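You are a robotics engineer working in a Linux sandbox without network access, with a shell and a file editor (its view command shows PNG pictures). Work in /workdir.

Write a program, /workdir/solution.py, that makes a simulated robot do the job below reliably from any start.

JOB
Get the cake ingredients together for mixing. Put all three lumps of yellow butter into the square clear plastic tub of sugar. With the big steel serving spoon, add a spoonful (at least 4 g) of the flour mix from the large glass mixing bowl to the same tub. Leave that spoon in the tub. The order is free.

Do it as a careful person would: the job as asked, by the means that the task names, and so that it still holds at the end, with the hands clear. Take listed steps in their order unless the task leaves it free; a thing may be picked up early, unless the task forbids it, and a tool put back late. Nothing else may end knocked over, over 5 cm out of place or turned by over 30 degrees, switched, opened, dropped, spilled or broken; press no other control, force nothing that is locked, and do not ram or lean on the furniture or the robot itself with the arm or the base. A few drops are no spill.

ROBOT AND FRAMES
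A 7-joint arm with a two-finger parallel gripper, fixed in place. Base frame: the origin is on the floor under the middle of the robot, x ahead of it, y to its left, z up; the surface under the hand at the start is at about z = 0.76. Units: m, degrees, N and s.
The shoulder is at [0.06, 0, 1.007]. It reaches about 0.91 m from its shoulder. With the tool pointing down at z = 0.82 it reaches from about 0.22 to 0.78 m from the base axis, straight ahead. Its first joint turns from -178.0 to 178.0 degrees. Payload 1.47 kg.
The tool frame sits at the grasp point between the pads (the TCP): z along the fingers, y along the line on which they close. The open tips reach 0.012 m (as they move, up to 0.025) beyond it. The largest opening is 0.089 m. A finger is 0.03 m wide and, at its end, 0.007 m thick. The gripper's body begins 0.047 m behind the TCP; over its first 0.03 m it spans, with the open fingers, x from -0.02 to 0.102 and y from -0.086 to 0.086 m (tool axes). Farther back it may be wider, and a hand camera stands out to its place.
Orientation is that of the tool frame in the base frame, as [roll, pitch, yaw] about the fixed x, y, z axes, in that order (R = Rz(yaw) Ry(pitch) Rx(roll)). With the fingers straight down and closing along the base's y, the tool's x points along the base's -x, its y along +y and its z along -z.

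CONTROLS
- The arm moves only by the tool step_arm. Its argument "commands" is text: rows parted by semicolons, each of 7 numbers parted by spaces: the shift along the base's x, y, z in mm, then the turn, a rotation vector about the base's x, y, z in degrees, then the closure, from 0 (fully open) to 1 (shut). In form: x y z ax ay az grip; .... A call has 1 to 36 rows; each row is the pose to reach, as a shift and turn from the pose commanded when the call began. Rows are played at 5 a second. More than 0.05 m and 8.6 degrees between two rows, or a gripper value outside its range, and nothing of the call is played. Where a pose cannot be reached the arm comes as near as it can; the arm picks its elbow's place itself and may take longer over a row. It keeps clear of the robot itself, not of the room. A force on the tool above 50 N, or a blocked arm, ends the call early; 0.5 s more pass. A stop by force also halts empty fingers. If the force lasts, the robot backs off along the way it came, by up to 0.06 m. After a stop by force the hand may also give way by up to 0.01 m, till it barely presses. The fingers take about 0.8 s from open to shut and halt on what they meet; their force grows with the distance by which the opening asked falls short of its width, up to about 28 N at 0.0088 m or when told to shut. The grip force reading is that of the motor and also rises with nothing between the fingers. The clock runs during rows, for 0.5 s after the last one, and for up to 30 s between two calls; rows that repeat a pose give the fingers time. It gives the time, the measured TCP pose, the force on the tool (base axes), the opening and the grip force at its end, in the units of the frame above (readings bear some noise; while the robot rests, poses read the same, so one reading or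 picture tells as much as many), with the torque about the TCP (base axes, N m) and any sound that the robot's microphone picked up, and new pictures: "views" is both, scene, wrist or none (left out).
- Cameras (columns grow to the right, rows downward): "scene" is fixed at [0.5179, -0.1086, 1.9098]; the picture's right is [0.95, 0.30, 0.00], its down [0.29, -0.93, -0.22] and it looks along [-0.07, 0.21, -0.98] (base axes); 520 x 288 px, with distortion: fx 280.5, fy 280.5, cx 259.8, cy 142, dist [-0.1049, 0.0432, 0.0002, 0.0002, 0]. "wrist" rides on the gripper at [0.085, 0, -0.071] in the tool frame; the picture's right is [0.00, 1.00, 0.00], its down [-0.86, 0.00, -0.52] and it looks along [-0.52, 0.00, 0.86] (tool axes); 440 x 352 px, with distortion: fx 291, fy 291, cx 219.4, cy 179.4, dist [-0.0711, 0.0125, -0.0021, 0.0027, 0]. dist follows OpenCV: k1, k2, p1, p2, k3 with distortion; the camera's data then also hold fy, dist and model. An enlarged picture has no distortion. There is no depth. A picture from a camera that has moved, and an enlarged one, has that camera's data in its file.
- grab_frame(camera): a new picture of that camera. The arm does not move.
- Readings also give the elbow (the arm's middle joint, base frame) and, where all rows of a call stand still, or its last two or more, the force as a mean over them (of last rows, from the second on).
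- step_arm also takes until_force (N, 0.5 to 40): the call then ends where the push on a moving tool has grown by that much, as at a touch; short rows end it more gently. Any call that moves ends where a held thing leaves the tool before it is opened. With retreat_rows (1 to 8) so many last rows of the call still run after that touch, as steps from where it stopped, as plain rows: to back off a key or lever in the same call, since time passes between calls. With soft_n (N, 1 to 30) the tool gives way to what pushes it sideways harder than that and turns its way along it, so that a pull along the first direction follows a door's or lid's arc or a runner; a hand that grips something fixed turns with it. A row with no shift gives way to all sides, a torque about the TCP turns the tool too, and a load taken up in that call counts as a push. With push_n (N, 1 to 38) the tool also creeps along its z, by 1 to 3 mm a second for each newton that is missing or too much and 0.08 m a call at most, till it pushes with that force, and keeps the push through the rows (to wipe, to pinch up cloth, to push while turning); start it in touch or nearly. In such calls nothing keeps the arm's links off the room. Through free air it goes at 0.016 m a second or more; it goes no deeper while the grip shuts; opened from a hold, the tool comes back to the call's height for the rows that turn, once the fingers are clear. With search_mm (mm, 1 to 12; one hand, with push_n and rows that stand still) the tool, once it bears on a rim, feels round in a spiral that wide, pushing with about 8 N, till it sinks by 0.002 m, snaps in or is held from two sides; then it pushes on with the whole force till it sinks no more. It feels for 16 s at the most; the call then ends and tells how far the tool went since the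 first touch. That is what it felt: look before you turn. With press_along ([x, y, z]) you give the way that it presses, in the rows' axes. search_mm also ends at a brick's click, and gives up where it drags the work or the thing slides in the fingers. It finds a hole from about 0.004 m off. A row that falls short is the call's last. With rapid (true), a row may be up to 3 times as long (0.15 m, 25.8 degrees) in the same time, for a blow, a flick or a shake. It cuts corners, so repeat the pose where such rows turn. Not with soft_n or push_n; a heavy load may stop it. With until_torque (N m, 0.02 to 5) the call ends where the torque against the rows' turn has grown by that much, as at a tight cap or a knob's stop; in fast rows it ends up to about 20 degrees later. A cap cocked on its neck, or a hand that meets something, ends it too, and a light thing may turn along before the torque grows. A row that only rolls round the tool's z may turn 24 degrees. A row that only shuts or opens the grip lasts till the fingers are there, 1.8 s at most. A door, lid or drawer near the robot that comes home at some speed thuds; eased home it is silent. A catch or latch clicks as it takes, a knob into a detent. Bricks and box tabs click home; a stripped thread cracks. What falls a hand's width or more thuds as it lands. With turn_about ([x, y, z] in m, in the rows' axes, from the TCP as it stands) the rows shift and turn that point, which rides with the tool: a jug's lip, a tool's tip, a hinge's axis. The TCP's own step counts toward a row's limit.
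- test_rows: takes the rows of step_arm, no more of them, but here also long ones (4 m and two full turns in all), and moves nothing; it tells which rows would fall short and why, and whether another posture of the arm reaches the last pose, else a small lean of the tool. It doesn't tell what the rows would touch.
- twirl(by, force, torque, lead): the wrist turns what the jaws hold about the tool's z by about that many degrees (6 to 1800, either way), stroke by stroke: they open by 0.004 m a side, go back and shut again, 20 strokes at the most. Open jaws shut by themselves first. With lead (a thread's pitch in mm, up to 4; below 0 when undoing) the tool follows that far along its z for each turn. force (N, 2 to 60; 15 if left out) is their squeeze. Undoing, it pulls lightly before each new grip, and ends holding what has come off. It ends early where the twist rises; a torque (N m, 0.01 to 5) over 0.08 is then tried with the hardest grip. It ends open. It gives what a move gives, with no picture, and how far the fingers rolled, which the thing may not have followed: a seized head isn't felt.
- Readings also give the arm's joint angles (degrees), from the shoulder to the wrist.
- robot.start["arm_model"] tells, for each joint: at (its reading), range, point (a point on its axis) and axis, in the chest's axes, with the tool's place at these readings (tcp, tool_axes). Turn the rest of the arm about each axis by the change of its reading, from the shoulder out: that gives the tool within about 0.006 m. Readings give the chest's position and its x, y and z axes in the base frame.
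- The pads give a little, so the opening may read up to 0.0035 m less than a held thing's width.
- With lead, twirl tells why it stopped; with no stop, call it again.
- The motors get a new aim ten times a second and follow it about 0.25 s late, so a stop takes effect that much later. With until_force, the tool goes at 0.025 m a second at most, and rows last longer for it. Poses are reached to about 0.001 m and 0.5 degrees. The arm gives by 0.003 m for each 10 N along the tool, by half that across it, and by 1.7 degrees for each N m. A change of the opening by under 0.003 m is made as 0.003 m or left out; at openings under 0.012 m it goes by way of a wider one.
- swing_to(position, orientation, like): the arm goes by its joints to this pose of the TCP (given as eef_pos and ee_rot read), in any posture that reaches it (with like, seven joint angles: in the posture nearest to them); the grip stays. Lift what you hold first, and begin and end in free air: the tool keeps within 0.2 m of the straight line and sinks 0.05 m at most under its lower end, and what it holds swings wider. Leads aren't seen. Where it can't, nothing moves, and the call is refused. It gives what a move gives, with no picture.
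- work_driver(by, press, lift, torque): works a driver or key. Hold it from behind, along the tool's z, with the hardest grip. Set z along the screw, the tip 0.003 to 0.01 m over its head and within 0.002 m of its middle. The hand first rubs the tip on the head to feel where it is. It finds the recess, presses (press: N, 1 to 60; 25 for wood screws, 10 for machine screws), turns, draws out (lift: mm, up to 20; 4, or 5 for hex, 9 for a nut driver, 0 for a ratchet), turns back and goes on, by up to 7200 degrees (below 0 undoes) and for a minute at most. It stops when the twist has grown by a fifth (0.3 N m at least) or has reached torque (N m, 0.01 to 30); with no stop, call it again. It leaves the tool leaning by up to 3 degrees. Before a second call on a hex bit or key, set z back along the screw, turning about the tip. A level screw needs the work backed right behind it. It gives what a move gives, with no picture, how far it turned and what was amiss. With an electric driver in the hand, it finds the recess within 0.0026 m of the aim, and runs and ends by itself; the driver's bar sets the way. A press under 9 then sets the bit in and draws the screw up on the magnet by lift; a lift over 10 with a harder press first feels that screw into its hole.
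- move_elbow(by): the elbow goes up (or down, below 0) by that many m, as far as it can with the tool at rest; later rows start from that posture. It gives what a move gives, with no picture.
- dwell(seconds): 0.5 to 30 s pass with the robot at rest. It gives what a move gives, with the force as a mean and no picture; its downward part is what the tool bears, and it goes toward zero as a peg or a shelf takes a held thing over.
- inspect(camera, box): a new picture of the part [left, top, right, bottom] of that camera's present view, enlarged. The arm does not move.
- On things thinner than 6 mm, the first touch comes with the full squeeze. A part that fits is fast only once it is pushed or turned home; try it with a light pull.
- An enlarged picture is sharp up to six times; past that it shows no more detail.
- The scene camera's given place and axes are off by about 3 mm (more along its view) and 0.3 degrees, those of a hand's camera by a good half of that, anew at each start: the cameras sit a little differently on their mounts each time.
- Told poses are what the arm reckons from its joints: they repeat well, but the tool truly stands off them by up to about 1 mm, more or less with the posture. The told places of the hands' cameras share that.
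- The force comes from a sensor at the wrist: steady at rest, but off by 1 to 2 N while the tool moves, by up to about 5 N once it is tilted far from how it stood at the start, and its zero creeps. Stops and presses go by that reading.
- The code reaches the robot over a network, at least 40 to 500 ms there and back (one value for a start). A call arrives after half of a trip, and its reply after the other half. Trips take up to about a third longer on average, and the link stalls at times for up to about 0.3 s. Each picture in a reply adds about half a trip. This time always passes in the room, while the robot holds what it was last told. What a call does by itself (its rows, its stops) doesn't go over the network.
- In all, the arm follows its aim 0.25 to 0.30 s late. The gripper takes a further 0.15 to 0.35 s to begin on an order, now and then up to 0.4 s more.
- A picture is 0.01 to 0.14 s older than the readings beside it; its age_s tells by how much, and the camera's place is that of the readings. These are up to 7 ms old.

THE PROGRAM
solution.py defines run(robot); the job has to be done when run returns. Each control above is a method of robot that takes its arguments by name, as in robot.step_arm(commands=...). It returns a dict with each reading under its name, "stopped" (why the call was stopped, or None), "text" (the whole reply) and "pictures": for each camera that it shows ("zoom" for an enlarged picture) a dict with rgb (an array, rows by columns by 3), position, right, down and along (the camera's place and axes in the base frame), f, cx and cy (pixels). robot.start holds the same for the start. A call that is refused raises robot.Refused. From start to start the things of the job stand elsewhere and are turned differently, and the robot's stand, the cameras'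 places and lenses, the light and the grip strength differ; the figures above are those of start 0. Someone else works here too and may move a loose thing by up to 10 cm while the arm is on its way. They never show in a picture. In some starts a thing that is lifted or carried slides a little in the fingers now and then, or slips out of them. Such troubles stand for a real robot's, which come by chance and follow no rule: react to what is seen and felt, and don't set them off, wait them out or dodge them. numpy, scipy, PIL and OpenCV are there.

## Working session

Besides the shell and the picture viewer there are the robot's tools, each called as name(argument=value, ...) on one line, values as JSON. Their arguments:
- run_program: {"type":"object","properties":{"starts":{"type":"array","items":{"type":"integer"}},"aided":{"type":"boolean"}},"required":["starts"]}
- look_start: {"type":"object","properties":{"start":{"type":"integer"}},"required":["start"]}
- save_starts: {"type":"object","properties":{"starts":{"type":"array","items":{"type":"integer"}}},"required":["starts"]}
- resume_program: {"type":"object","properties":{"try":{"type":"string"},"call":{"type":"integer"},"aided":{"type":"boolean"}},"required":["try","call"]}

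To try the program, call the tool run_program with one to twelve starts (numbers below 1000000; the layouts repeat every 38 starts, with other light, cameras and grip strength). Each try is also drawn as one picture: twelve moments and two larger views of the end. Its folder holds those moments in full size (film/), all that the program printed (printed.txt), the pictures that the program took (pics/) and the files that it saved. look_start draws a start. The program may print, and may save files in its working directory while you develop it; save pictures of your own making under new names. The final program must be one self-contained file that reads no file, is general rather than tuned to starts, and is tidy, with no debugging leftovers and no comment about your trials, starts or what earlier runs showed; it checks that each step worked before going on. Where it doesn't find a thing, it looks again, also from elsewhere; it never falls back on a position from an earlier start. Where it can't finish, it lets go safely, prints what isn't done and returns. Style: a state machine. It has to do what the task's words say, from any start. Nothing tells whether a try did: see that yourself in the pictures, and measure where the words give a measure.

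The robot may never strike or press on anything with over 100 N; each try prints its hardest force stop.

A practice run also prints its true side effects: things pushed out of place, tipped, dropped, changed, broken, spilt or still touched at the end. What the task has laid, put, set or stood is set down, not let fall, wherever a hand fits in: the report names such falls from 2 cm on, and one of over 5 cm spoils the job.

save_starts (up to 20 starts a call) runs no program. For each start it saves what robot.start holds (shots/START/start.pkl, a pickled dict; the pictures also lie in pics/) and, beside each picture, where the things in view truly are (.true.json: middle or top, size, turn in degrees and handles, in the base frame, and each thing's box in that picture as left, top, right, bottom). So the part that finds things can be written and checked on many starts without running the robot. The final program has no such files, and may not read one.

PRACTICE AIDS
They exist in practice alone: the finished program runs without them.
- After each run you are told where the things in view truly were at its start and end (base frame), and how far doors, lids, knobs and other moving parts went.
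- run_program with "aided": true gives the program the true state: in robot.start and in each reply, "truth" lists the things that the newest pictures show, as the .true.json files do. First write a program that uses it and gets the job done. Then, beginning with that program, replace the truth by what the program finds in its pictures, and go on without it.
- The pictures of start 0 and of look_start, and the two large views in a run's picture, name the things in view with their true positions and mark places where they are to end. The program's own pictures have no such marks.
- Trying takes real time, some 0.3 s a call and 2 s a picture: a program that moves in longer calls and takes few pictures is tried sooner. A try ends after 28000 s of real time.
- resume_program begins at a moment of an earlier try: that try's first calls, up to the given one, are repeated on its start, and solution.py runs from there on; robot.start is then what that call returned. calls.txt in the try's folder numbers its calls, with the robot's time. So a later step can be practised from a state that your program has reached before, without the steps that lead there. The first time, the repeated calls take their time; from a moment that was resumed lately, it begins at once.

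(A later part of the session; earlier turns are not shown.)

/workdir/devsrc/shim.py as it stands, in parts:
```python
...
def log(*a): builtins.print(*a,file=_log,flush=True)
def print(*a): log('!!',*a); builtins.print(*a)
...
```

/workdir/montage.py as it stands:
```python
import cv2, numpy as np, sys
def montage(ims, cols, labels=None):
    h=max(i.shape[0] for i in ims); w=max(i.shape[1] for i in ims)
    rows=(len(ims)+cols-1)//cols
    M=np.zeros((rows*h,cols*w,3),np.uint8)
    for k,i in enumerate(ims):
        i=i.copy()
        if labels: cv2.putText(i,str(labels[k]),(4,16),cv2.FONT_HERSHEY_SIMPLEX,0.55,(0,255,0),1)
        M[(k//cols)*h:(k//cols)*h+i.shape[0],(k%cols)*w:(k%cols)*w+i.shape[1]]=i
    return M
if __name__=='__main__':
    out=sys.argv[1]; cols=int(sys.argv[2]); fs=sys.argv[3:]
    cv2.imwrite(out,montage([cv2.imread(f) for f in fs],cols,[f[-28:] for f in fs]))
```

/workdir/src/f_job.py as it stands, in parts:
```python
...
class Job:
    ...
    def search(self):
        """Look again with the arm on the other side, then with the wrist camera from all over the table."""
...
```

run_program(starts=[3,5,6,8,9,10], aided=true)

```text
start 3: the program ran to its end; ended at 409 s after 179 calls; force stops 0; side effects: butter broken; picture: runs/018_start3/film.png
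truly, at the start (base frame, m): butter piece middle [0.565, 0.407, 0.784], turned 69.0 degrees; clear plastic tub middle [0.555, 0.093, 0.831], turned 40.0 degrees; butter piece middle [0.49, 0.414, 0.789], turned 73.0 degrees; butter piece middle [0.621, 0.222, 0.782], turned -11.0 degrees; steel serving spoon middle [0.702, -0.11, 0.833], turned -173.0 degrees; large glass mixing bowl middle [0.654, -0.117, 0.813], turned -90.0 degrees
truly, at the end (base frame, m): butter piece middle [0.554, 0.117, 0.802], turned -166.0 degrees; clear plastic tub middle [0.555, 0.088, 0.831], turned 42.0 degrees; butter piece middle [0.579, 0.089, 0.803], turned 98.0 degrees; butter piece middle [0.52, 0.093, 0.793], turned -70.0 degrees; steel serving spoon middle [0.555, 0.121, 0.871], turned -92.0 degrees; large glass mixing bowl middle [0.654, -0.117, 0.813], turned -90.0 degrees; salt mill plunger middle [0.718, 0.3, 0.878], slid to -0.0 (shut 0.0, open 0.016); baking powder lid middle [0.794, -0.048, 0.857], turned -105.0 degrees; steel salt mill middle [0.718, 0.3, 0.812], turned -90.0 degrees; strawberry middle [0.776, 0.21, 0.781], turned 8.0 degrees; white baking powder tub middle [0.794, -0.048, 0.81], turned -105.0 degrees; strawberry middle [0.797, 0.178, 0.78], turned -134.0 degrees; gold butter wrapper middle [0.798, 0.051, 0.788], turned -112.0 degrees; strawberry middle [0.817, 0.164, 0.788], turned -168.0 degrees; strawberry middle [0.794, 0.228, 0.784], turned 71.0 degrees; strawberry middle [0.814, 0.199, 0.784], turned -62.0 degrees
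truly, parts that move: salt mill plunger slides from 0 (shut) to 16 (open) mm: -0 at the start, -0 to -0 on the way, -0 at the end; kitchen scale tare button slides from 0 (shut) to 2 (open) mm: -0 at the start, -0 to -0 on the way, -0 at the end
grip_lump: the fingers closed on nothing
Done: the butter, about 34 g of flour and the spoon are in the tub.

start 5: the program ran to its end; ended at 337 s after 161 calls; force stops 0; side effects: none; picture: runs/018_start5/film.png
truly, at the start (base frame, m): butter piece middle [0.671, 0.375, 0.784], turned -32.0 degrees; clear plastic tub middle [0.531, 0.201, 0.831], turned -45.0 degrees; butter piece middle [0.729, 0.296, 0.789], turned -2.0 degrees; butter piece middle [0.585, 0.582, 0.782], turned 121.0 degrees; steel serving spoon middle [0.752, -0.01, 0.833], turned -173.0 degrees; large glass mixing bowl middle [0.704, -0.017, 0.813], turned -90.0 degrees
truly, at the end (base frame, m): butter piece middle [0.556, 0.217, 0.825], turned -3.0 degrees; clear plastic tub middle [0.531, 0.201, 0.831], turned -45.0 degrees; butter piece middle [0.544, 0.199, 0.787], turned 165.0 degrees; butter piece middle [0.5, 0.201, 0.8], turned 80.0 degrees; steel serving spoon middle [0.531, 0.236, 0.869], turned -86.0 degrees; large glass mixing bowl middle [0.704, -0.017, 0.813], turned -90.0 degrees; salt mill plunger middle [0.768, 0.4, 0.878], slid to -0.0 (shut 0.0, open 0.016); steel salt mill middle [0.768, 0.4, 0.812], turned -90.0 degrees; baking powder lid middle [0.844, 0.052, 0.857], turned -105.0 degrees; strawberry middle [0.826, 0.31, 0.781], turned 8.0 degrees
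truly, parts that move: salt mill plunger slides from 0 (shut) to 16 (open) mm: -0 at the start, -0 to -0 on the way, -0 at the end
carry_lump: the held thing slipped out of the fingers
Not done. Not known to be in the tub: a spoonful of flour.

start 6: the program ran to its end; ended at 337 s after 158 calls; force stops 0; side effects: none; picture: runs/018_start6/film.png
truly, at the start (base frame, m): butter piece middle [0.275, 0.17, 0.784], turned 104.0 degrees; clear plastic tub middle [0.532, -0.023, 0.831], turned 73.0 degrees; butter piece middle [0.641, 0.014, 0.789], turned -4.0 degrees; butter piece middle [0.763, 0.285, 0.782], turned -143.0 degrees; steel serving spoon middle [0.702, -0.26, 0.833], turned -173.0 degrees; large glass mixing bowl middle [0.654, -0.267, 0.813], turned -90.0 degrees
truly, at the end (base frame, m): butter piece middle [0.552, -0.012, 0.797], turned 111.0 degrees; clear plastic tub middle [0.528, -0.02, 0.831], turned 78.0 degrees; butter piece middle [0.501, -0.019, 0.802], turned -34.0 degrees; butter piece middle [0.538, -0.044, 0.797], turned 70.0 degrees; steel serving spoon middle [0.547, -0.05, 0.873], turned 116.0 degrees; large glass mixing bowl middle [0.654, -0.267, 0.813], turned -90.0 degrees; salt mill plunger middle [0.718, 0.151, 0.878], slid to -0.0 (shut 0.0, open 0.016); steel salt mill middle [0.718, 0.151, 0.812], turned -90.0 degrees; baking powder lid middle [0.794, -0.198, 0.857], turned -105.0 degrees; strawberry middle [0.776, 0.06, 0.781], turned 8.0 degrees; strawberry middle [0.797, 0.028, 0.78], turned -134.0 degrees; strawberry middle [0.794, 0.078, 0.784], turned 71.0 degrees; strawberry middle [0.78, 0.104, 0.781], turned 33.0 degrees; strawberry middle [0.817, 0.014, 0.788], turned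 -168.0 degrees; strawberry middle [0.806, 0.101, 0.797], turned -40.0 degrees; strawberry middle [0.814, 0.049, 0.784], turned -62.0 degrees
truly, parts that move: salt mill plunger slides from 0 (shut) to 16 (open) mm: -0 at the start, -0 to -0 on the way, -0 at the end
Done: the butter, about 22 g of flour and the spoon are in the tub.

start 8: the program ran to its end; ended at 344 s after 173 calls; force stops 0; side effects: none; picture: runs/018_start8/film.png
truly, at the start (base frame, m): butter piece middle [0.292, 0.365, 0.784], turned 159.0 degrees; clear plastic tub middle [0.454, 0.218, 0.831], turned 80.0 degrees; butter piece middle [0.56, 0.374, 0.789], turned 45.0 degrees; butter piece middle [0.661, 0.197, 0.782], turned -45.0 degrees; steel serving spoon middle [0.702, -0.06, 0.833], turned -173.0 degrees; large glass mixing bowl middle [0.654, -0.067, 0.813], turned -90.0 degrees
truly, at the end (base frame, m): butter piece middle [0.476, 0.245, 0.798], turned -12.0 degrees; clear plastic tub middle [0.452, 0.221, 0.831], turned 80.0 degrees; butter piece middle [0.453, 0.204, 0.792], turned 113.0 degrees; butter piece middle [0.423, 0.233, 0.8], turned -42.0 degrees; steel serving spoon middle [0.474, 0.186, 0.88], turned 124.0 degrees; large glass mixing bowl middle [0.654, -0.067, 0.813], turned -90.0 degrees; salt mill plunger middle [0.718, 0.351, 0.878], slid to -0.0 (shut 0.0, open 0.016); steel salt mill middle [0.718, 0.351, 0.812], turned -90.0 degrees
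truly, parts that move: salt mill plunger slides from 0 (shut) to 16 (open) mm: -0 at the start, -0 to -0 on the way, -0 at the end
grip_lump: the lump is not between the fingers
Not done. Not known to be in the tub: a spoonful of flour.

start 9: the program ran to its end; ended at 399 s after 206 calls; force stops 0; side effects: butter broken; picture: runs/018_start9/film.png
truly, at the start (base frame, m): butter piece middle [0.444, 0.213, 0.784], turned -1.0 degrees; clear plastic tub middle [0.468, 0.009, 0.831], turned 27.0 degrees; butter piece middle [0.328, 0.234, 0.789], turned -58.0 degrees; butter piece middle [0.595, 0.233, 0.782], turned -125.0 degrees; steel serving spoon middle [0.702, -0.26, 0.833], turned -173.0 degrees; large glass mixing bowl middle [0.654, -0.267, 0.813], turned -90.0 degrees
truly, at the end (base frame, m): butter piece middle [0.498, -0.006, 0.796], turned 70.0 degrees; clear plastic tub middle [0.467, 0.007, 0.831], turned 27.0 degrees; butter piece middle [0.448, 0.014, 0.802], turned -107.0 degrees; steel serving spoon middle [0.48, 0.048, 0.881], turned -108.0 degrees; large glass mixing bowl middle [0.654, -0.267, 0.813], turned -90.0 degrees; salt mill plunger middle [0.718, 0.15, 0.878], slid to -0.0 (shut 0.0, open 0.016); steel salt mill middle [0.718, 0.15, 0.812], turned -90.0 degrees; strawberry middle [0.776, 0.06, 0.781], turned 8.0 degrees
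truly, parts that move: salt mill plunger slides from 0 (shut) to 16 (open) mm: -0 at the start, -0 to -0 on the way, -0 at the end
grip_lump: the lump is not between the fingers
grip_lump: the fingers closed on nothing
grip_lump: the fingers closed on nothing
Done: the butter, about 34 g of flour and the spoon are in the tub.

start 10: the program ran to its end; ended at 290 s after 142 calls; force stops 0; side effects: none; picture: runs/018_start10/film.png
truly, at the start (base frame, m): butter piece middle [0.529, 0.471, 0.784], turned 84.0 degrees; clear plastic tub middle [0.492, 0.192, 0.831], turned -125.0 degrees; butter piece middle [0.691, 0.305, 0.789], turned 103.0 degrees; butter piece middle [0.712, 0.499, 0.782], turned -33.0 degrees; steel serving spoon middle [0.752, -0.01, 0.833], turned -173.0 degrees; large glass mixing bowl middle [0.704, -0.017, 0.813], turned -90.0 degrees
truly, at the end (base frame, m): butter piece middle [0.484, 0.177, 0.793], turned 67.0 degrees; clear plastic tub middle [0.493, 0.192, 0.831], turned -126.0 degrees; butter piece middle [0.48, 0.222, 0.803], turned 177.0 degrees; butter piece middle [0.528, 0.202, 0.796], turned -86.0 degrees; steel serving spoon middle [0.487, 0.224, 0.868], turned -80.0 degrees; large glass mixing bowl middle [0.704, -0.017, 0.813], turned -90.0 degrees; salt mill plunger middle [0.768, 0.4, 0.878], slid to -0.0 (shut 0.0, open 0.016); steel salt mill middle [0.768, 0.4, 0.812], turned -90.0 degrees; baking powder lid middle [0.844, 0.052, 0.857], turned -105.0 degrees
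truly, parts that move: salt mill plunger slides from 0 (shut) to 16 (open) mm: -0 at the start, -0 to -0 on the way, -0 at the end
Done: the butter, about 13 g of flour and the spoon are in the tub.
```

```bash
cd /workdir; cat > tmp/grips.py <<'E'
import re,glob,sys
for f in sorted(glob.glob(sys.argv[1]+'/log.txt')):
    print(f)
    st=None; seq=[]
    def flush():
        global seq
        if seq:
            k=next((i for i,x in enumerate(seq) if x[2]>0.35 or x[3]),len(seq))
            print('   ',f"[{seq[0][0]:.0f} {k}]",' '.join(f"{'|' if x[4] else ''}{x[0]:.1f}:{x[1]:.1f}/{x[2]}{x[3]}" for x in seq[max(k-1,0):][:22]))
        seq=[]
    for l in open(f):
        if l.startswith('STATE'):
            s=l.split()[1]
            if s not in('carry_lump','release_lump'): flush()
            st=s; first=True
        m=re.search(r'gap ([\d.]+) sq ([\d.]+) ask ([\d.]+)',l)
        if m and st in('grip_lump','carry_lump','release_lump') and float(m[3])<0.06:
            seq.append((float(m[3])*1000,float(m[1])*1000,float(m[2]),'*' if 'left the' in l else '',first and st!='grip_lump')); first=False
E
python3 tmp/grips.py 'runs/018*'; grep -h -A12 "STATE pour" runs/018*/log.txt | grep dwell | cut -c1-150 | awk 'NR%5==2||NR%5==0' | sed 's/rot.*F/F/'
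```

```text
runs/018_start10/log.txt
    [45 18] 36.2:36.4/0.1 35.7:36.1/0.7 32.8:34.4/5.1 31.6:34.4/7.3 31.6:34.4/7.5 |31.6:34.4/7.1 |31.6:34.4/6.9 31.6:34.4/6.6 45.4:45.6/0.2 45.4:45.6/0.0
    [47 13] 40.9:41.2/0.1 40.4:40.3/0.5 37.4:39.2/4.4 36.0:38.9/6.6* 34.0:38.1/11.7 35.5:38.4/7.3 35.5:38.4/7.1 |35.5:38.4/7.3 |35.5:38.4/7.3 35.5:38.4/7.1 49.4:49.6/0.0 49.4:49.6/0.0
    [42 14] 35.2:35.6/0.1 34.7:35.3/1.7 32.2:34.4/4.5 30.8:33.6/8.6 30.7:33.6/8.9 |30.7:33.6/8.7 |30.7:33.6/8.4 30.7:33.6/8.9 44.6:44.8/0.1 44.6:44.8/0.1
runs/018_start3/log.txt
    [47 25] 34.7:34.7/0.1 34.2:34.4/1.9 31.7:33.2/4.4 30.3:32.9/5.9 30.3:32.9/6.4 |30.3:32.9/6.1 |30.3:32.9/6.2 30.3:32.9/6.0 43.9:43.7/0.1 43.9:43.7/0.1
    [46 13] 40.3:40.3/0.2 39.8:40.0/1.4 37.1:38.7/3.6 35.4:38.1/6.6* 33.4:38.1/9.3* 31.4:37.5/14.2* 29.4:35.3/13.9 27.4:34.7/18.4 25.4:33.2/20.5 23.4:31.9/22.4
    [49 14] 42.1:42.5/0.0 41.6:41.5/0.4 41.1:41.2/0.7 38.2:40.0/3.9 36.5:39.1/7.1 36.5:39.1/7.3 |36.5:39.1/7.2 |36.5:39.1/6.9 36.5:39.1/7.4 50.1:50.5/0.0 50.1:50.5/0.0
    [42 13] 35.9:36.3/0.1 35.4:35.3/0.5 32.4:34.1/3.8 30.7:33.5/5.9 30.7:33.5/5.5 |30.7:33.5/5.4 |30.7:33.5/6.1 30.7:33.5/6.2 44.5:44.0/0.1 44.5:44.0/0.0
runs/018_start5/log.txt
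    [58 14] 51.2:51.3/0.2 50.7:50.3/0.5 47.7:48.3/4.0 46.1:47.6/7.1 46.2:47.6/6.6 |46.2:47.6/6.7 |46.2:47.6/6.7 46.2:47.6/7.0 58.6:58.5/0.0 58.6:58.5/0.0
    [47 14] 40.1:40.5/0.1 39.6:40.1/0.7 36.7:38.4/5.4 35.7:38.1/9.5 35.7:38.1/9.3 |35.7:35.7/0.1*
    [46 12] 41.0:41.1/0.0 40.5:40.5/0.5 37.5:38.8/5.1 36.4:38.4/8.2 36.4:38.4/7.7 |36.4:38.4/8.1 |36.4:38.4/7.9 36.4:38.4/7.0 49.4:49.6/0.1 49.4:49.6/0.0
    [45 10] 40.3:40.8/0.0 39.8:40.1/0.6 36.8:38.4/3.3 34.9:37.1/9.0 34.9:37.1/9.0 |34.9:36.4/5.0 |34.9:36.4/4.8 34.9:36.4/4.8 47.4:47.9/0.6 47.4:47.9/0.0
runs/018_start6/log.txt
    [57 22] 46.7:46.7/0.0 46.2:45.9/0.7 43.3:44.3/2.6 41.2:41.6/2.3* 39.2:38.9/0.1 38.7:39.2/0.1 38.2:38.3/0.4 37.7:37.5/0.2 37.2:37.5/0.1 36.7:36.7/0.3 36.2:36.5/0.4 35.7:35.6/0.0 35.2:34.8/0.4 34.7:34.8/0.3 34.2:34.0/0.6 31.2:32.4/1.8 28.7:31.6/7.1 28.7:31.6/7.6 |28.7:31.3/6.4 |28.7:31.3/6.8 28.7:31.3/6.6 42.3:42.1/0.0
    [45 13] 38.6:38.9/0.0 38.1:38.1/1.2 35.4:37.3/4.2 33.9:36.5/8.3* 31.9:35.9/12.7 33.8:36.5/6.2* 31.8:35.9/12.0 33.4:36.5/8.4 33.4:36.5/8.4 |33.4:36.5/8.3 |33.4:36.5/8.7 33.4:36.5/8.3 47.5:47.5/0.0 47.5:47.5/0.0
    [42 12] 36.8:36.7/0.1 36.3:36.5/0.7 33.4:35.1/3.6 31.6:34.3/7.5 31.6:34.3/7.6 |31.6:34.3/7.4 |31.6:34.3/7.2 31.6:34.3/7.7 45.3:44.8/0.0 45.3:44.8/0.1
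runs/018_start8/log.txt
    [48 27] 34.8:35.3/0.0 34.3:34.3/0.6 31.3:32.7/7.4 31.3:32.7/7.4 |31.3:32.7/7.1 |31.3:32.7/7.8 31.3:32.7/6.8 43.7:43.6/0.0 43.7:43.6/0.1
    [47 23] 36.1:36.3/0.1 35.6:36.0/0.4 35.1:35.6/2.0 32.7:34.3/4.9 31.4:34.0/8.1 31.4:34.0/8.8 |31.4:34.0/8.6 |31.4:34.0/8.5 31.4:34.0/8.3 45.0:45.2/0.0 45.0:45.2/0.0
    [51 20] 41.4:41.6/0.0 40.9:41.3/1.1 38.1:39.9/4.8 36.8:39.3/8.5 36.9:39.3/9.0 |36.9:39.3/9.2 |36.9:39.3/8.9 36.9:39.3/9.1 50.3:50.5/0.0 50.3:50.5/0.0
runs/018_start9/log.txt
    [60 2] 59.7:60.1/0.1
    [60 13] 35.8:36.1/0.1 35.3:35.2/0.6 32.4:33.2/2.2 30.0:32.3/4.7 28.7:31.9/6.7 28.7:31.9/7.0 |28.7:31.9/6.9 |28.7:31.9/6.7 28.7:31.9/6.4 42.9:42.9/0.2 42.9:42.9/0.0
    [43 14] 36.1:36.3/0.1 35.6:36.1/0.9 32.8:34.8/4.0 31.2:34.1/7.0 31.2:34.3/7.4 |31.2:34.1/7.0 |31.2:34.1/6.9 31.2:34.1/7.2 45.1:45.5/0.1 45.1:45.5/0.2
    [42 12] 36.1:36.3/0.0 35.6:35.6/0.5 32.6:34.3/4.0 31.0:34.1/6.1 29.0:33.2/10.6 30.0:34.1/10.5* 28.0:33.2/11.1 26.0:31.7/13.4 24.0:29.9/14.9 22.0:29.3/14.4
    [56 13] 31.8:31.9/0.1 31.3:31.2/1.1 28.6:30.4/4.5 27.2:29.9/6.6* 25.2:29.7/8.6 23.2:29.3/13.9
    [56 14] 32.0:32.3/0.0 31.5:31.7/0.5 28.5:29.9/3.9 26.9:29.9/6.4 26.9:29.9/6.4 |26.9:29.9/6.0 |26.9:29.9/5.8 26.9:29.9/6.3 40.9:41.1/0.0 40.9:41.1/0.0
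  129 dwell t255.1 p[0.4765, 0.2797, 0.9625] F[0.03, 0.26, -0.51] M[0.0, 0.05, 0.0] gap 0.0087 sq 27.9 q[6, 5, 26, 113, 5, 60,
  134 dwell t271.0 p[0.477, 0.2799, 0.9629] F[0.19, 0.33, -0.38] M[-0.03, 0.05, 0.0] gap 0.0087 sq 27.9 q[6, 5, 26, 113, 5, 60,
  166 dwell t371.0 p[0.565, 0.1835, 0.9627] F[-0.2, 0.19, -0.48] M[0.02, -0.01, 0.0] gap 0.0087 sq 24.7 q[-14, 17, 38, 101, -12
  171 dwell t388.2 p[0.565, 0.1839, 0.9627] F[-0.33, 0.05, -0.15] M[0.01, -0.05, 0.0] gap 0.0087 sq 24.8 q[-12, 16, 37, 101, -12
  148 dwell t302.7 p[0.529, 0.2893, 0.9623] F[-0.2, 0.05, -0.75] M[0.03, -0.04, -0.03] gap 0.0092 sq 27.9 q[-20, 22, 57, 102, -
  153 dwell t318.8 p[0.5294, 0.2881, 0.9627] F[0.1, 0.09, -0.82] M[0.01, 0.01, -0.03] gap 0.0092 sq 27.8 q[-20, 22, 56, 102, -
  145 dwell t300.8 p[0.5769, -0.0956, 0.9628] F[-0.39, -0.74, -1.05] M[0.07, -0.05, 0.01] gap 0.0089 sq 24.7 q[12, 8, -21, 110
  150 dwell t317.3 p[0.5767, -0.0954, 0.9632] F[0.1, -0.66, -0.83] M[0.09, 0.02, 0.0] gap 0.0089 sq 25.3 q[11, 8, -21, 110, -3
  160 dwell t310.9 p[0.5058, 0.1433, 0.9626] F[-0.05, 0.14, -0.75] M[-0.07, -0.04, 0.0] gap 0.0089 sq 28.4 q[-17, 0, 34, 117, 
  165 dwell t326.7 p[0.5059, 0.1429, 0.9625] F[-0.01, 0.26, -0.74] M[-0.06, -0.03, -0.01] gap 0.0089 sq 28.2 q[-15, 0, 33, 118
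  193 dwell t366.3 p[0.4932, 0.0915, 0.9627] F[-0.71, 0.18, -0.79] M[0.03, -0.12, -0.01] gap 0.0088 sq 24.4 q[-76, 58, 108, 122
  198 dwell t382.1 p[0.4934, 0.0909, 0.9628] F[-0.25, 0.45, -0.46] M[-0.03, -0.04, -0.01] gap 0.0088 sq 24.6 q[-77, 55, 107, 1
```

```bash
cd /workdir; fs=""; for s in 1 2 4 6 7 8; do z=($(ls runs/012_start$s/pics/*_zoom.png | tail -3)); fs="$fs ${z[0]} ${z[1]} ${z[2]}"; done; python3 - $fs <<'E'
import sys,cv2
from montage import montage
fs=sys.argv[1:]; ims=[]
for f in fs:
    i=cv2.imread(f); h,w=i.shape[:2]; m=min(h,w); ims.append(cv2.resize(i[(h-m)//2:(h+m)//2,(w-m)//2:(w+m)//2],(288,288)))
order=[3*k+j for j in range(3) for k in range(6)]
cv2.imwrite('tmp/m.png',montage([ims[k] for k in order],6,[fs[k][9:17]+fs[k][-12:-4] for k in order]))
E
```

```text
(no output)
```

View /workdir/tmp/m.png

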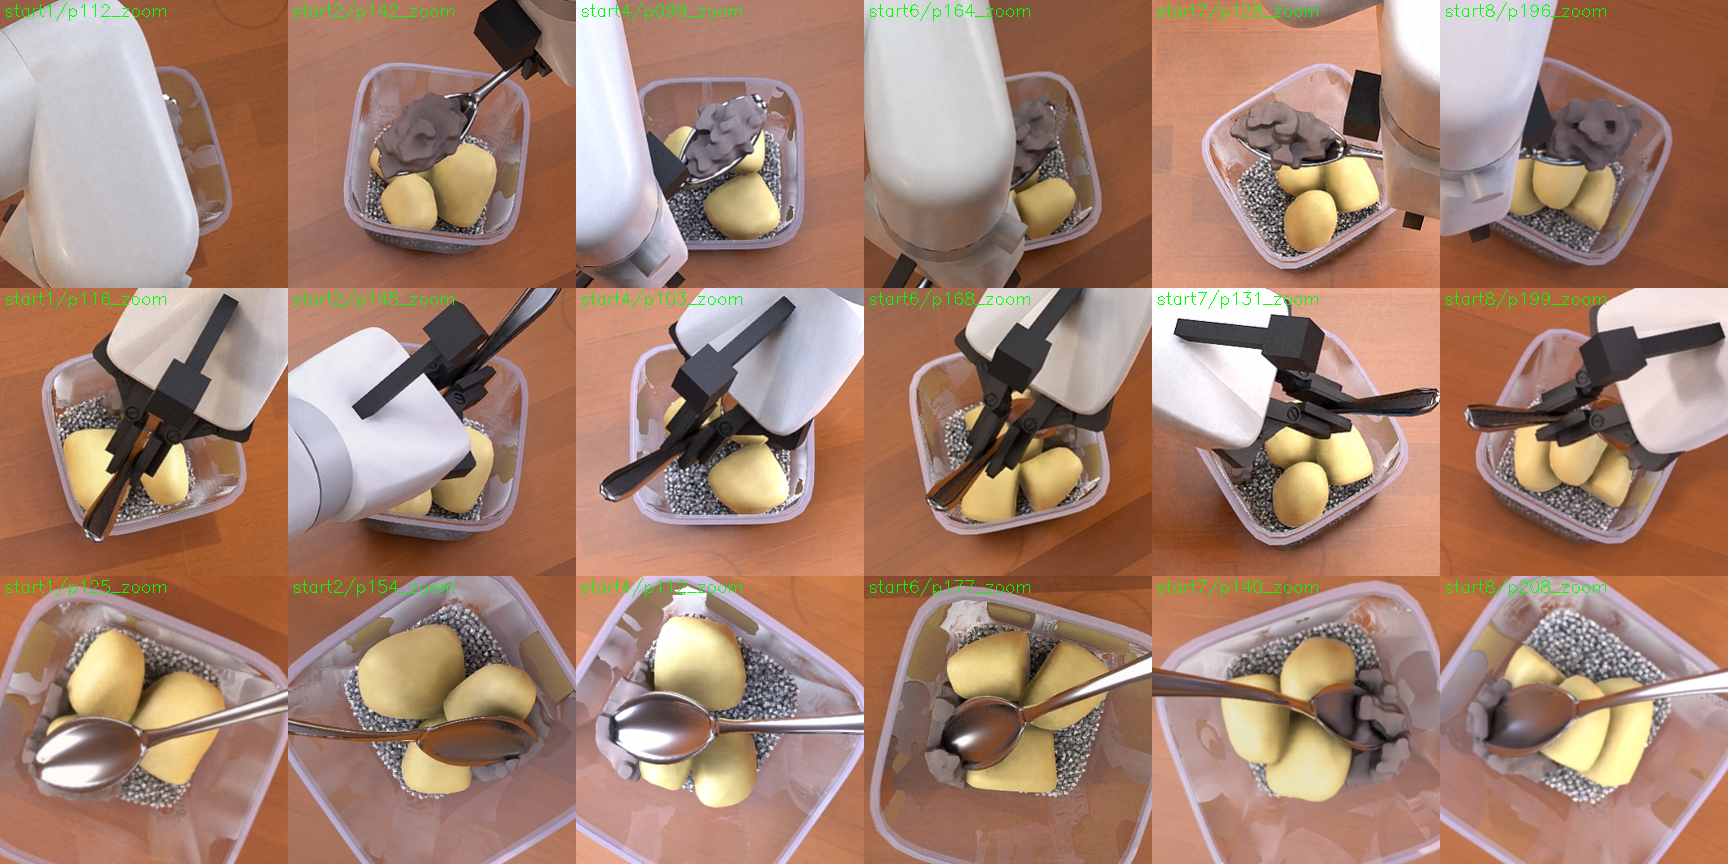

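```bash
cd /workdir; ls; wc -l src/*.py; cat src/a_base.py src/b_arm.py
```

```text
__pycache__
build.sh
dev.py
devsrc
exp1.py
exp2.py
exp3.py
exp4.py
exp5.py
exp6.py
lib.py
log.txt
montage.py
pics
runs
shots
solution.py
src
start0
tmp
  261 src/a_base.py
  225 src/b_arm.py
  127 src/c_view.py
  217 src/d_find.py
  164 src/e_plan.py
  318 src/f_job.py
 1312 total
"""Put three lumps of butter, a spoonful of flour and the serving spoon into the tub of sugar.

The job is a state machine (class Job). Lengths are in m and angles in degrees, in the base frame.
"""

import itertools
from collections import Counter
from dataclasses import dataclass, replace

import cv2
import numpy as np
from scipy import ndimage
from scipy.optimize import least_squares, minimize
from scipy.spatial.transform import Rotation

TABLE = 0.76
UP = np.array([0.0, 0.0, 1.0])
TRAVEL = TABLE + 0.23  # height of the TCP at which a held lump clears the tub and the spoon
REACH = 0.98  # nothing farther from the base axis can be picked up
LUMPS = 3

TUB_RIM = TABLE + 0.142
SUGAR = TABLE + 0.02
BOWL_RIM = TABLE + 0.106
BOWL_RADIUS = 0.107
FLOUR = TABLE + 0.05
FLOUR_RADIUS = 0.084

OPENING = 0.0888
JAW_ROOM = 0.024  # how much wider than a lump the jaws stand as they go round it
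RELEASE_ROOM = 0.011  # how much they open to let go of it
SPOON_GAP = 0.03  # their opening round the spoon's handle
LEVEL = 6.0  # tilt at which the spoon carries flour
SAG = 4.0  # by about so much the spoon turns in the fingers as it is drawn out of the flour
CAMERA_ON_TOOL = np.array([0.085, 0.0, -0.071])
CAMERA_PITCH = 31.0  # the wrist camera looks this far back from the tool's z


class Trouble(Exception):
    """A step did not work; the job looks again and goes on from what it sees."""


# ---------------------------------------------------------------- geometry


def wrap(angle, period=360.0):
    return (angle + period / 2) % period - period / 2


def toward(heading, rise=0.0):
    """Unit vector(s) with this heading and this angle above the horizontal."""
    heading, rise = np.broadcast_arrays(np.radians(heading), np.radians(rise))
    return np.stack([np.cos(rise) * np.cos(heading), np.cos(rise) * np.sin(heading), np.sin(rise)], -1)


def bearing(vector):
    return float(np.degrees(np.arctan2(vector[1], vector[0])))


def level_gap(a, b):
    return float(np.hypot(a[0] - b[0], a[1] - b[1]))


def at_height(point, z):
    return np.array([point[0], point[1], z])


def normalised(vectors):
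    return vectors / np.linalg.norm(vectors, axis=-1, keepdims=True)


def grid(*axes):
    return np.array(list(itertools.product(*axes)), float)


@dataclass
class Pose:
    """A tool pose with level jaws: the camera is on the heading's side, and the fingers lean that way."""

    p: np.ndarray
    heading: float
    lean: float = 0.0

    @property
    def axes(self):
        x, z = toward(self.heading, self.lean), toward(self.heading, self.lean - 90)
        return np.column_stack([x, np.cross(z, x), z])

    def to_base(self, points):
        return self.p + points @ self.axes.T

    def to_tool(self, points):
        return (points - self.p) @ self.axes

    def shifted(self, shift):
        return replace(self, p=self.p + shift)

    def backed(self, distance):
        return self.shifted(-distance * self.axes[:, 2])

    @classmethod
    def holding(cls, on_tool, place, heading, lean):
        """The pose that brings a point which rides on the tool to this place."""
        return cls(place - cls(np.zeros(3), heading, lean).to_base(on_tool), heading, lean)

    @classmethod
    def viewing(cls, target, distance, heading, lean):
        """The pose from which the wrist camera has the target in the middle of its picture."""
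        camera = target - distance * toward(heading, lean - CAMERA_PITCH - 90)
        return cls.holding(CAMERA_ON_TOOL, camera, heading, lean)


def finger_reach(gap):
    """How far the fingertips stand out beyond the TCP."""
    return 0.026 - 0.0135 * (gap / OPENING) ** 3


def finger_points(gap):
    """Points on the fingers and their linkage, in tool axes."""
    half, tip = gap / 2, finger_reach(gap)
    knuckle = np.array([0.055 + 0.35 * gap, -0.037 - 3.4 * gap**2])
    link = np.vstack([np.linspace([half + 0.016, tip - 0.04], knuckle, 8), np.linspace(knuckle, [0.052, -0.08], 4)])
    side = np.vstack([
        grid((-0.016, 0, 0.016), [half + 0.007], tip - np.linspace(0, 0.037, 5)),
        grid((-0.009, 0.009), [half + 0.013], tip - np.linspace(0.008, 0.04, 4)),
        [(x, y, z) for x in (-0.007, 0.007) for y, z in link],
    ])
    return np.vstack([side, side * [1, -1, 1]])


def hand_points(gap):
    """Points on the whole hand: fingers, body, connector box and camera."""
    return np.vstack([
        finger_points(gap),
        grid((-0.021, 0.021), np.linspace(-0.052, 0.052, 11), [-0.045]),
        grid((-0.027, 0.027), np.linspace(-0.052, 0.052, 5), [-0.075]),
        grid((-0.038, 0.038), (-0.045, 0, 0.045), (-0.12, -0.16)),
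        grid((-0.057, -0.035), (-0.022, 0, 0.022), (-0.078, -0.118)),
        grid([0.074], (-0.015, 0, 0.015), [-0.074]),
        grid([0.1], (-0.015, 0, 0.015), [-0.06]),
        grid([0.114], (-0.015, 0, 0.015), [-0.085]),
    ])


# ---------------------------------------------------------------- the things


@dataclass
class Lump:
    """A lump of butter as a rounded block (a superellipsoid) that stands on the table."""

    centre: np.ndarray
    yaw: float = 0.0
    half: tuple = (0.021, 0.021, 0.024)

    POWER = 2.8

    @property
    def axes(self):
        return np.column_stack([toward(self.yaw), toward(self.yaw + 90), UP])

    def extent(self, directions):
        """How far it reaches from its centre along each direction."""
        dual = self.POWER / (self.POWER - 1)
        return (np.abs(directions @ self.axes * self.half) ** dual).sum(-1) ** (1 / dual)

    def slant(self, direction):
        """Angle between a direction and the line through the two points that flat jaws touch along it."""
        local = direction @ self.axes * self.half
        touch = self.axes @ (self.half * np.sign(local) * np.abs(local) ** (1 / (self.POWER - 1)))
        return float(np.degrees(np.arccos(min(normalised(touch) @ direction, 1.0))))

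    def surface(self):
        rays = toward(*grid(range(0, 360, 30), range(-90, 91, 30)).T)
        rays /= ((np.abs(rays) ** self.POWER).sum(-1) ** (1 / self.POWER))[:, None]
        return self.centre + (rays * self.half) @ self.axes.T


@dataclass
class Tub:
    """The tapered tub with rounded corners; its centre is given at the height of the rim."""

    centre: np.ndarray
    yaw: float

    @staticmethod
    def outline(yaw, half):
        """Points round a square with the rim's rounded corners, from its middle."""
        angles = np.radians(np.arange(2.5, 360, 5))
        power = 4.75
        radii = half / (np.abs(np.cos(angles)) ** power + np.abs(np.sin(angles)) ** power) ** (1 / power)
        return radii[:, None] * toward(yaw + np.degrees(angles))

    def outside_wall(self, points):
        """Level distance from the inner face of the wall, below zero within the tub."""
        local = np.abs((points - self.centre) @ np.column_stack([toward(self.yaw), toward(self.yaw + 90)]))
        half = np.interp(points[..., 2], (SUGAR, TUB_RIM), (0.047, 0.055))
        corner = np.interp(points[..., 2], (SUGAR, TUB_RIM), (0.018, 0.024))
        beyond = local - (half - corner)[..., None]
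        return np.linalg.norm(np.maximum(beyond, 0), axis=-1) + np.minimum(beyond.max(-1), 0) - corner

    def clearance(self, points):
        level = np.abs(self.outside_wall(points) - 0.0045) - 0.0045
        above = points[..., 2] - TUB_RIM
        return np.where(above > 0, np.hypot(np.maximum(level, 0), above), np.maximum(level, above))

    def corners(self):
        return [wrap(self.yaw + 45 + 90 * k) for k in range(4)]

    def corner_near(self, heading):
        return heading + wrap(self.yaw + 45 - heading, 90)

    def spot(self, heading, distance, z):
        return at_height(self.centre + distance * toward(heading), z)


@dataclass
class Spoon:
    """The serving spoon; heading and tilt are those of the way from its head to the end of its handle."""

    centre: np.ndarray
    heading: float
    tilt: float

    TIP, HEAD, NECK, END = -0.1225, -0.087, -0.045, 0.1215
    STATIONS = (-0.1225, -0.087, -0.045, -0.02, 0.0, 0.02, 0.04, 0.06, 0.08, 0.1, 0.113, 0.1215)
    HALF_WIDTH = (0.006, 0.02, 0.0028, 0.0028, 0.0033, 0.004, 0.005, 0.0062, 0.0075, 0.0082, 0.0078, 0.003)
    ARCH = (0.001, -0.001, 0.003, 0.0058, 0.0065, 0.0058, 0.0035, 0.0005, -0.0022, -0.004, -0.0042, -0.0042)

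    @property
    def axes(self):
        along, up = toward(self.heading, self.tilt), toward(self.heading, self.tilt + 90)
        return np.column_stack([along, np.cross(up, along), up])

    @classmethod
    def resting(cls, bowl, heading, offset, station):
        """With its tip on the bowl's floor and this station on the rim, so far to the left of the bowl's middle."""
        rim = at_height(bowl, BOWL_RIM + 0.003) + offset * toward(heading + 90)
        rim += np.sqrt(BOWL_RADIUS**2 - offset**2) * toward(heading)
        length, _, arch = cls.local(station) - cls.local(cls.TIP)
        tilt = np.degrees(np.arcsin((BOWL_RIM - TABLE - 0.003) / length) - np.arctan2(arch, length))
        return cls(rim - cls(np.zeros(3), heading, tilt).point(station), heading, tilt)

    @classmethod
    def half_width(cls, station):
        return np.interp(station, cls.STATIONS, cls.HALF_WIDTH)

    @classmethod
    def local(cls, station, across=0.0):
        station, across = np.broadcast_arrays(station, across)
        return np.stack([station, across, np.interp(station, cls.STATIONS, cls.ARCH)], -1)

    def point(self, station, across=0.0):
        return self.centre + self.local(station, across) @ self.axes.T


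def bowl_clearance(bowl, points):
    level = np.linalg.norm((points - bowl)[..., :2], axis=-1) - BOWL_RADIUS
    return np.hypot(np.maximum(level, 0), np.maximum(points[..., 2] - BOWL_RIM, 0))


# ---------------------------------------------------------------- the arm


class Kinematics:
    """The arm's model, used to tell which poses are in comfortable reach."""

    STRETCHED = 34.0  # least angle of the elbow that leaves some reach in hand

    def __init__(self, start):
        model, chest = start["arm_model"], np.array(start["chest axes"])
        self.points = np.array(start["chest position"]) + np.array(model["point"]) @ chest
        self.axes = normalised(np.array(model["axis"]) @ chest)
        self.at = np.array(model["at"])
        self.tcp = np.array(start["eef_pos"])
        self.tool = Rotation.from_euler("xyz", start["ee_rot"], degrees=True).as_matrix()
        self.low, self.high = (np.array(model["range"]) + [12, -12]).T
        self.low[3] = self.STRETCHED
        self.shoulder = self.points[0]

    def azimuth(self, point):
        return bearing(point - self.shoulder)

    def forward(self, angles):
        """The TCP, the tool's axes, and the point and the axis of each joint."""
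        turn, shift, points, axes = np.eye(3), np.zeros(3), [], []
        steps = Rotation.from_rotvec(self.axes * np.radians(angles - self.at)[:, None]).as_matrix()
        for point, axis, step in zip(self.points, self.axes, steps):
            points.append(turn @ point + shift)
            axes.append(turn @ axis)
            shift, turn = shift + turn @ (point - step @ point), turn @ step
        return turn @ self.tcp + shift, turn @ self.tool, np.array(points), np.array(axes)

    def solve(self, pose):
        """Joint angles for the pose with the elbow up, or None."""
        azimuth, goal = self.azimuth(pose.p), pose.axes
        angles = np.clip([azimuth, 25, 0, 90, 0, 60, wrap(azimuth - pose.heading)], self.low, self.high)
        for _ in range(40):
            tcp, tool, points, axes = self.forward(angles)
            error = np.r_[pose.p - tcp, 0.2 * Rotation.from_matrix(goal @ tool.T).as_rotvec()]
            if np.linalg.norm(error) < 0.001:
                return angles
            jacobian = np.hstack([np.cross(axes, tcp - points), 0.2 * axes]).T
            free = np.array([1, 1, 0.1, 1, 1, 1, 1.0])
            step = free * (jacobian.T @ np.linalg.solve(jacobian * free @ jacobian.T + 2e-4 * np.eye(6), error))
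            step = np.degrees(step)
            angles = np.clip(angles + step * min(1.0, 25 / np.abs(step).max()), self.low, self.high)
        return None

    def reaches(self, *poses):
        return all(self.solve(pose) is not None for pose in poses)

    def raised(self, pose, z):
        """The pose at this height or above, drawn in toward the shoulder as far as the reach demands."""
        high = replace(pose, p=at_height(pose.p, max(z, pose.p[2])))
        for inward in np.arange(0, 0.2, 0.015):
            drawn = high.shifted(-inward * toward(self.azimuth(pose.p)))
            if self.reaches(drawn):
                return drawn
        return high

    def hidden(self, angles, eye, targets):
        """Which of the targets the arm hides from an eye."""
        tcp, tool, points, _ = self.forward(angles)
        chain = [points[0] - 0.27 * UP, points[0], points[2], points[3], points[5], points[6], tcp - 0.06 * tool[:, 2]]
        radii = (0.075, 0.09, 0.075, 0.085, 0.06, 0.052)
        balls = np.vstack([np.linspace(a, b, 10) for a, b in zip(chain, chain[1:])]) - eye
        rays = normalised(targets - eye)
        off_ray = (balls**2).sum(-1) - (rays @ balls.T) ** 2
        return (off_ray < np.repeat(radii, 10) ** 2).any(-1)


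def closure(gap):
    return min(max(1 - gap / OPENING, 0.0), 1.0)


class Arm:
    """Moves the tool along smooth paths and keeps the newest readings."""

    ROW_TIME = 0.2
    MOST_ROWS = 36
    LEAST_STEP = 0.0032  # of the jaws

    def __init__(self, robot):
        self.robot = robot
        self.model = Kinematics(robot.start)
        self.asked = OPENING
        self.reading = robot.start
        self.aim = self.measured()

    def measured(self):
        turn = Rotation.from_euler("xyz", self.reading["ee_rot"], degrees=True)
        return np.array(self.reading["eef_pos"], float), turn.as_matrix()

    @property
    def pose(self):
        position, axes = self.aim
        heading = wrap(bearing(axes[:, 1]) + 90)
        return Pose(position, heading, float(np.degrees(np.arctan2(axes[:, 2] @ toward(heading), -axes[2, 2]))))

    @property
    def angles(self):
        return np.array(self.reading["joint angles"])

    @property
    def gap(self):
        return self.reading["finger_gap"]

    @property
    def squeeze(self):
        return self.reading["grasp_force"]

    def look(self, camera):
        return View(self.robot.grab_frame(camera=camera)["pictures"][camera])

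    def enlarge(self, camera, view, target, radius):
        """An enlarged picture of what lies within the radius of the target, or None if it is out of view."""
        half = radius * view.f / np.linalg.norm(target - view.eye)
        middle = view.project(target)
        if not view.contains(middle):
            return None
        box = np.clip([middle - half, middle + half], 0, view.size).round().astype(int).ravel().tolist()
        return View(self.robot.inspect(camera=camera, box=box)["pictures"]["zoom"])

    def play(self, rows, **options):
        """Run rows of (position, axes); returns whether the last one was reached."""
        position, axes = self.aim
        text = "; ".join(
            " ".join(f"{value:.3f}" for value in (
                *(1000 * (p - position)), *Rotation.from_matrix(r @ axes.T).as_rotvec(degrees=True), closure(self.asked)))
            for p, r in rows)
        self.reading = self.robot.step_arm(commands=text, **options)
        position, axes = self.measured()
        miss = np.linalg.norm(position - rows[-1][0])
        twist = np.degrees(Rotation.from_matrix(axes @ rows[-1][1].T).magnitude())
        arrived = not self.reading["stopped"] and miss < 0.004 and twist < 2
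        self.aim = rows[-1] if arrived else (position, axes)
        if "left the tool" in (self.reading["stopped"] or ""):
            raise Trouble("the held thing slipped out of the fingers")
        return arrived

    def rows_along(self, poses, speed, turn_rate):
        """Rows that follow straight legs between the poses, starting and ending gently."""
        knots = np.array([[*pose.p, pose.heading, pose.lean] for pose in [self.pose, *poses]])
        knots[:, 3] = np.unwrap(knots[:, 3], period=360)
        legs = np.diff(knots, axis=0)
        spans = np.maximum(np.linalg.norm(legs[:, :3], axis=1) / speed, np.hypot(legs[:, 3], legs[:, 4]) / turn_rate)
        clock = np.r_[0, np.cumsum(spans + 1e-6)]
        count = int(np.ceil(clock[-1] / self.ROW_TIME)) + 2
        pace = np.minimum(np.minimum(np.arange(1, count + 1), np.arange(count, 0, -1)), 3)
        times = clock[-1] * np.cumsum(pace) / pace.sum()
        values = np.column_stack([np.interp(times, clock, column) for column in knots.T])
        return [(row[:3], Pose(row[:3], *row[3:]).axes) for row in values]

    def move(self, *poses, speed=0.2, turn_rate=38.0):
        rows = self.rows_along(poses, speed, turn_rate)
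        rows.append(rows[-1])
        for first in range(0, len(rows), self.MOST_ROWS):
            if not self.play(rows[first:first + self.MOST_ROWS]):
                raise Trouble(f"the arm did not reach its pose ({self.reading['stopped'] or 'it fell short'})")

    def feel(self, pose, force):
        """Move slowly to the pose; returns False if a touch ended the move first."""
        return self.play(self.rows_along([pose], 0.04, 20.0)[:self.MOST_ROWS], until_force=force)

    def travel(self, pose, height=TRAVEL, **pace):
        """Go up, round the shoulder to above the pose, and down to it; the wrist turns the way that it has room."""
        polar = []
        for end, turned in ((self.pose, -self.angles[6]), (pose, 0.0)):
            end = self.model.raised(end, height)
            azimuth = self.model.azimuth(end.p)
            polar.append([azimuth, level_gap(end.p, self.model.shoulder), end.p[2],
                          turned + wrap(end.heading - azimuth - turned), end.lean])
        arc = [Pose(at_height(self.model.shoulder + radius * toward(azimuth), z), azimuth + turn, lean)
               for azimuth, radius, z, turn, lean in np.linspace(*polar, 9)]
        self.move(*arc, pose, **pace)

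    def rise(self, height):
        """Go straight up by this much, or by as much of it as is in reach."""
        for pose in (self.pose.shifted(share * height * UP) for share in (1, 0.6, 0.3)):
            if self.model.reaches(pose):
                return self.move(pose, speed=0.08)

    def raise_elbow(self):
        if abs(self.angles[2]) > 12:
            self.reading = self.robot.move_elbow(by=0.2)

    def rest(self, seconds):
        self.reading = self.robot.dwell(seconds=seconds)

    def weigh(self):
        """The load on the tool in g, from a zero that holds only for this pose."""
        self.rest(1.0)
        self.rest(4.0)
        return -self.reading["mean force"][2] / 0.00981

    def ask_gap(self, gap):
        """Have the jaws go to this opening along with the next move."""
        self.asked = float(np.clip(gap, 0, OPENING))

    def set_gap(self, *gaps):
        """Take the jaws to these openings, one after the other, with the arm at rest."""
        self.ask_gap(gaps[-1])
        self.reading = self.robot.step_arm(commands="; ".join(f"0 0 0 0 0 0 {closure(gap):.4f}" for gap in gaps))
        if self.reading["stopped"]:
            self.aim = self.measured()

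    def close_gently(self, width, squeeze):
        """Close on a soft thing that is no wider than this, until the jaws hold it with about this force.

        The jaws are steady at a light touch and in a firm hold, but hunt in between. So they feel for the touch
        in fine steps, each by way of a wider opening, and go on from there in one stride.
        """
        self.set_gap(width)
        while self.asked > 0.024:
            hunting = self.reading["stopped"] or abs(self.squeeze - 3500 * (self.gap - self.asked)) > 4.5
            if hunting:
                stride = 0.002
            elif abs(self.squeeze - squeeze) < 2.2:
                return
            else:
                stride = (squeeze - self.squeeze) / 2500 if self.squeeze > 0.45 else 0.0005
            self.set_gap(max(self.asked, self.asked - stride) + self.LEAST_STEP, self.asked - stride)
        raise Trouble("the fingers closed on nothing")
```

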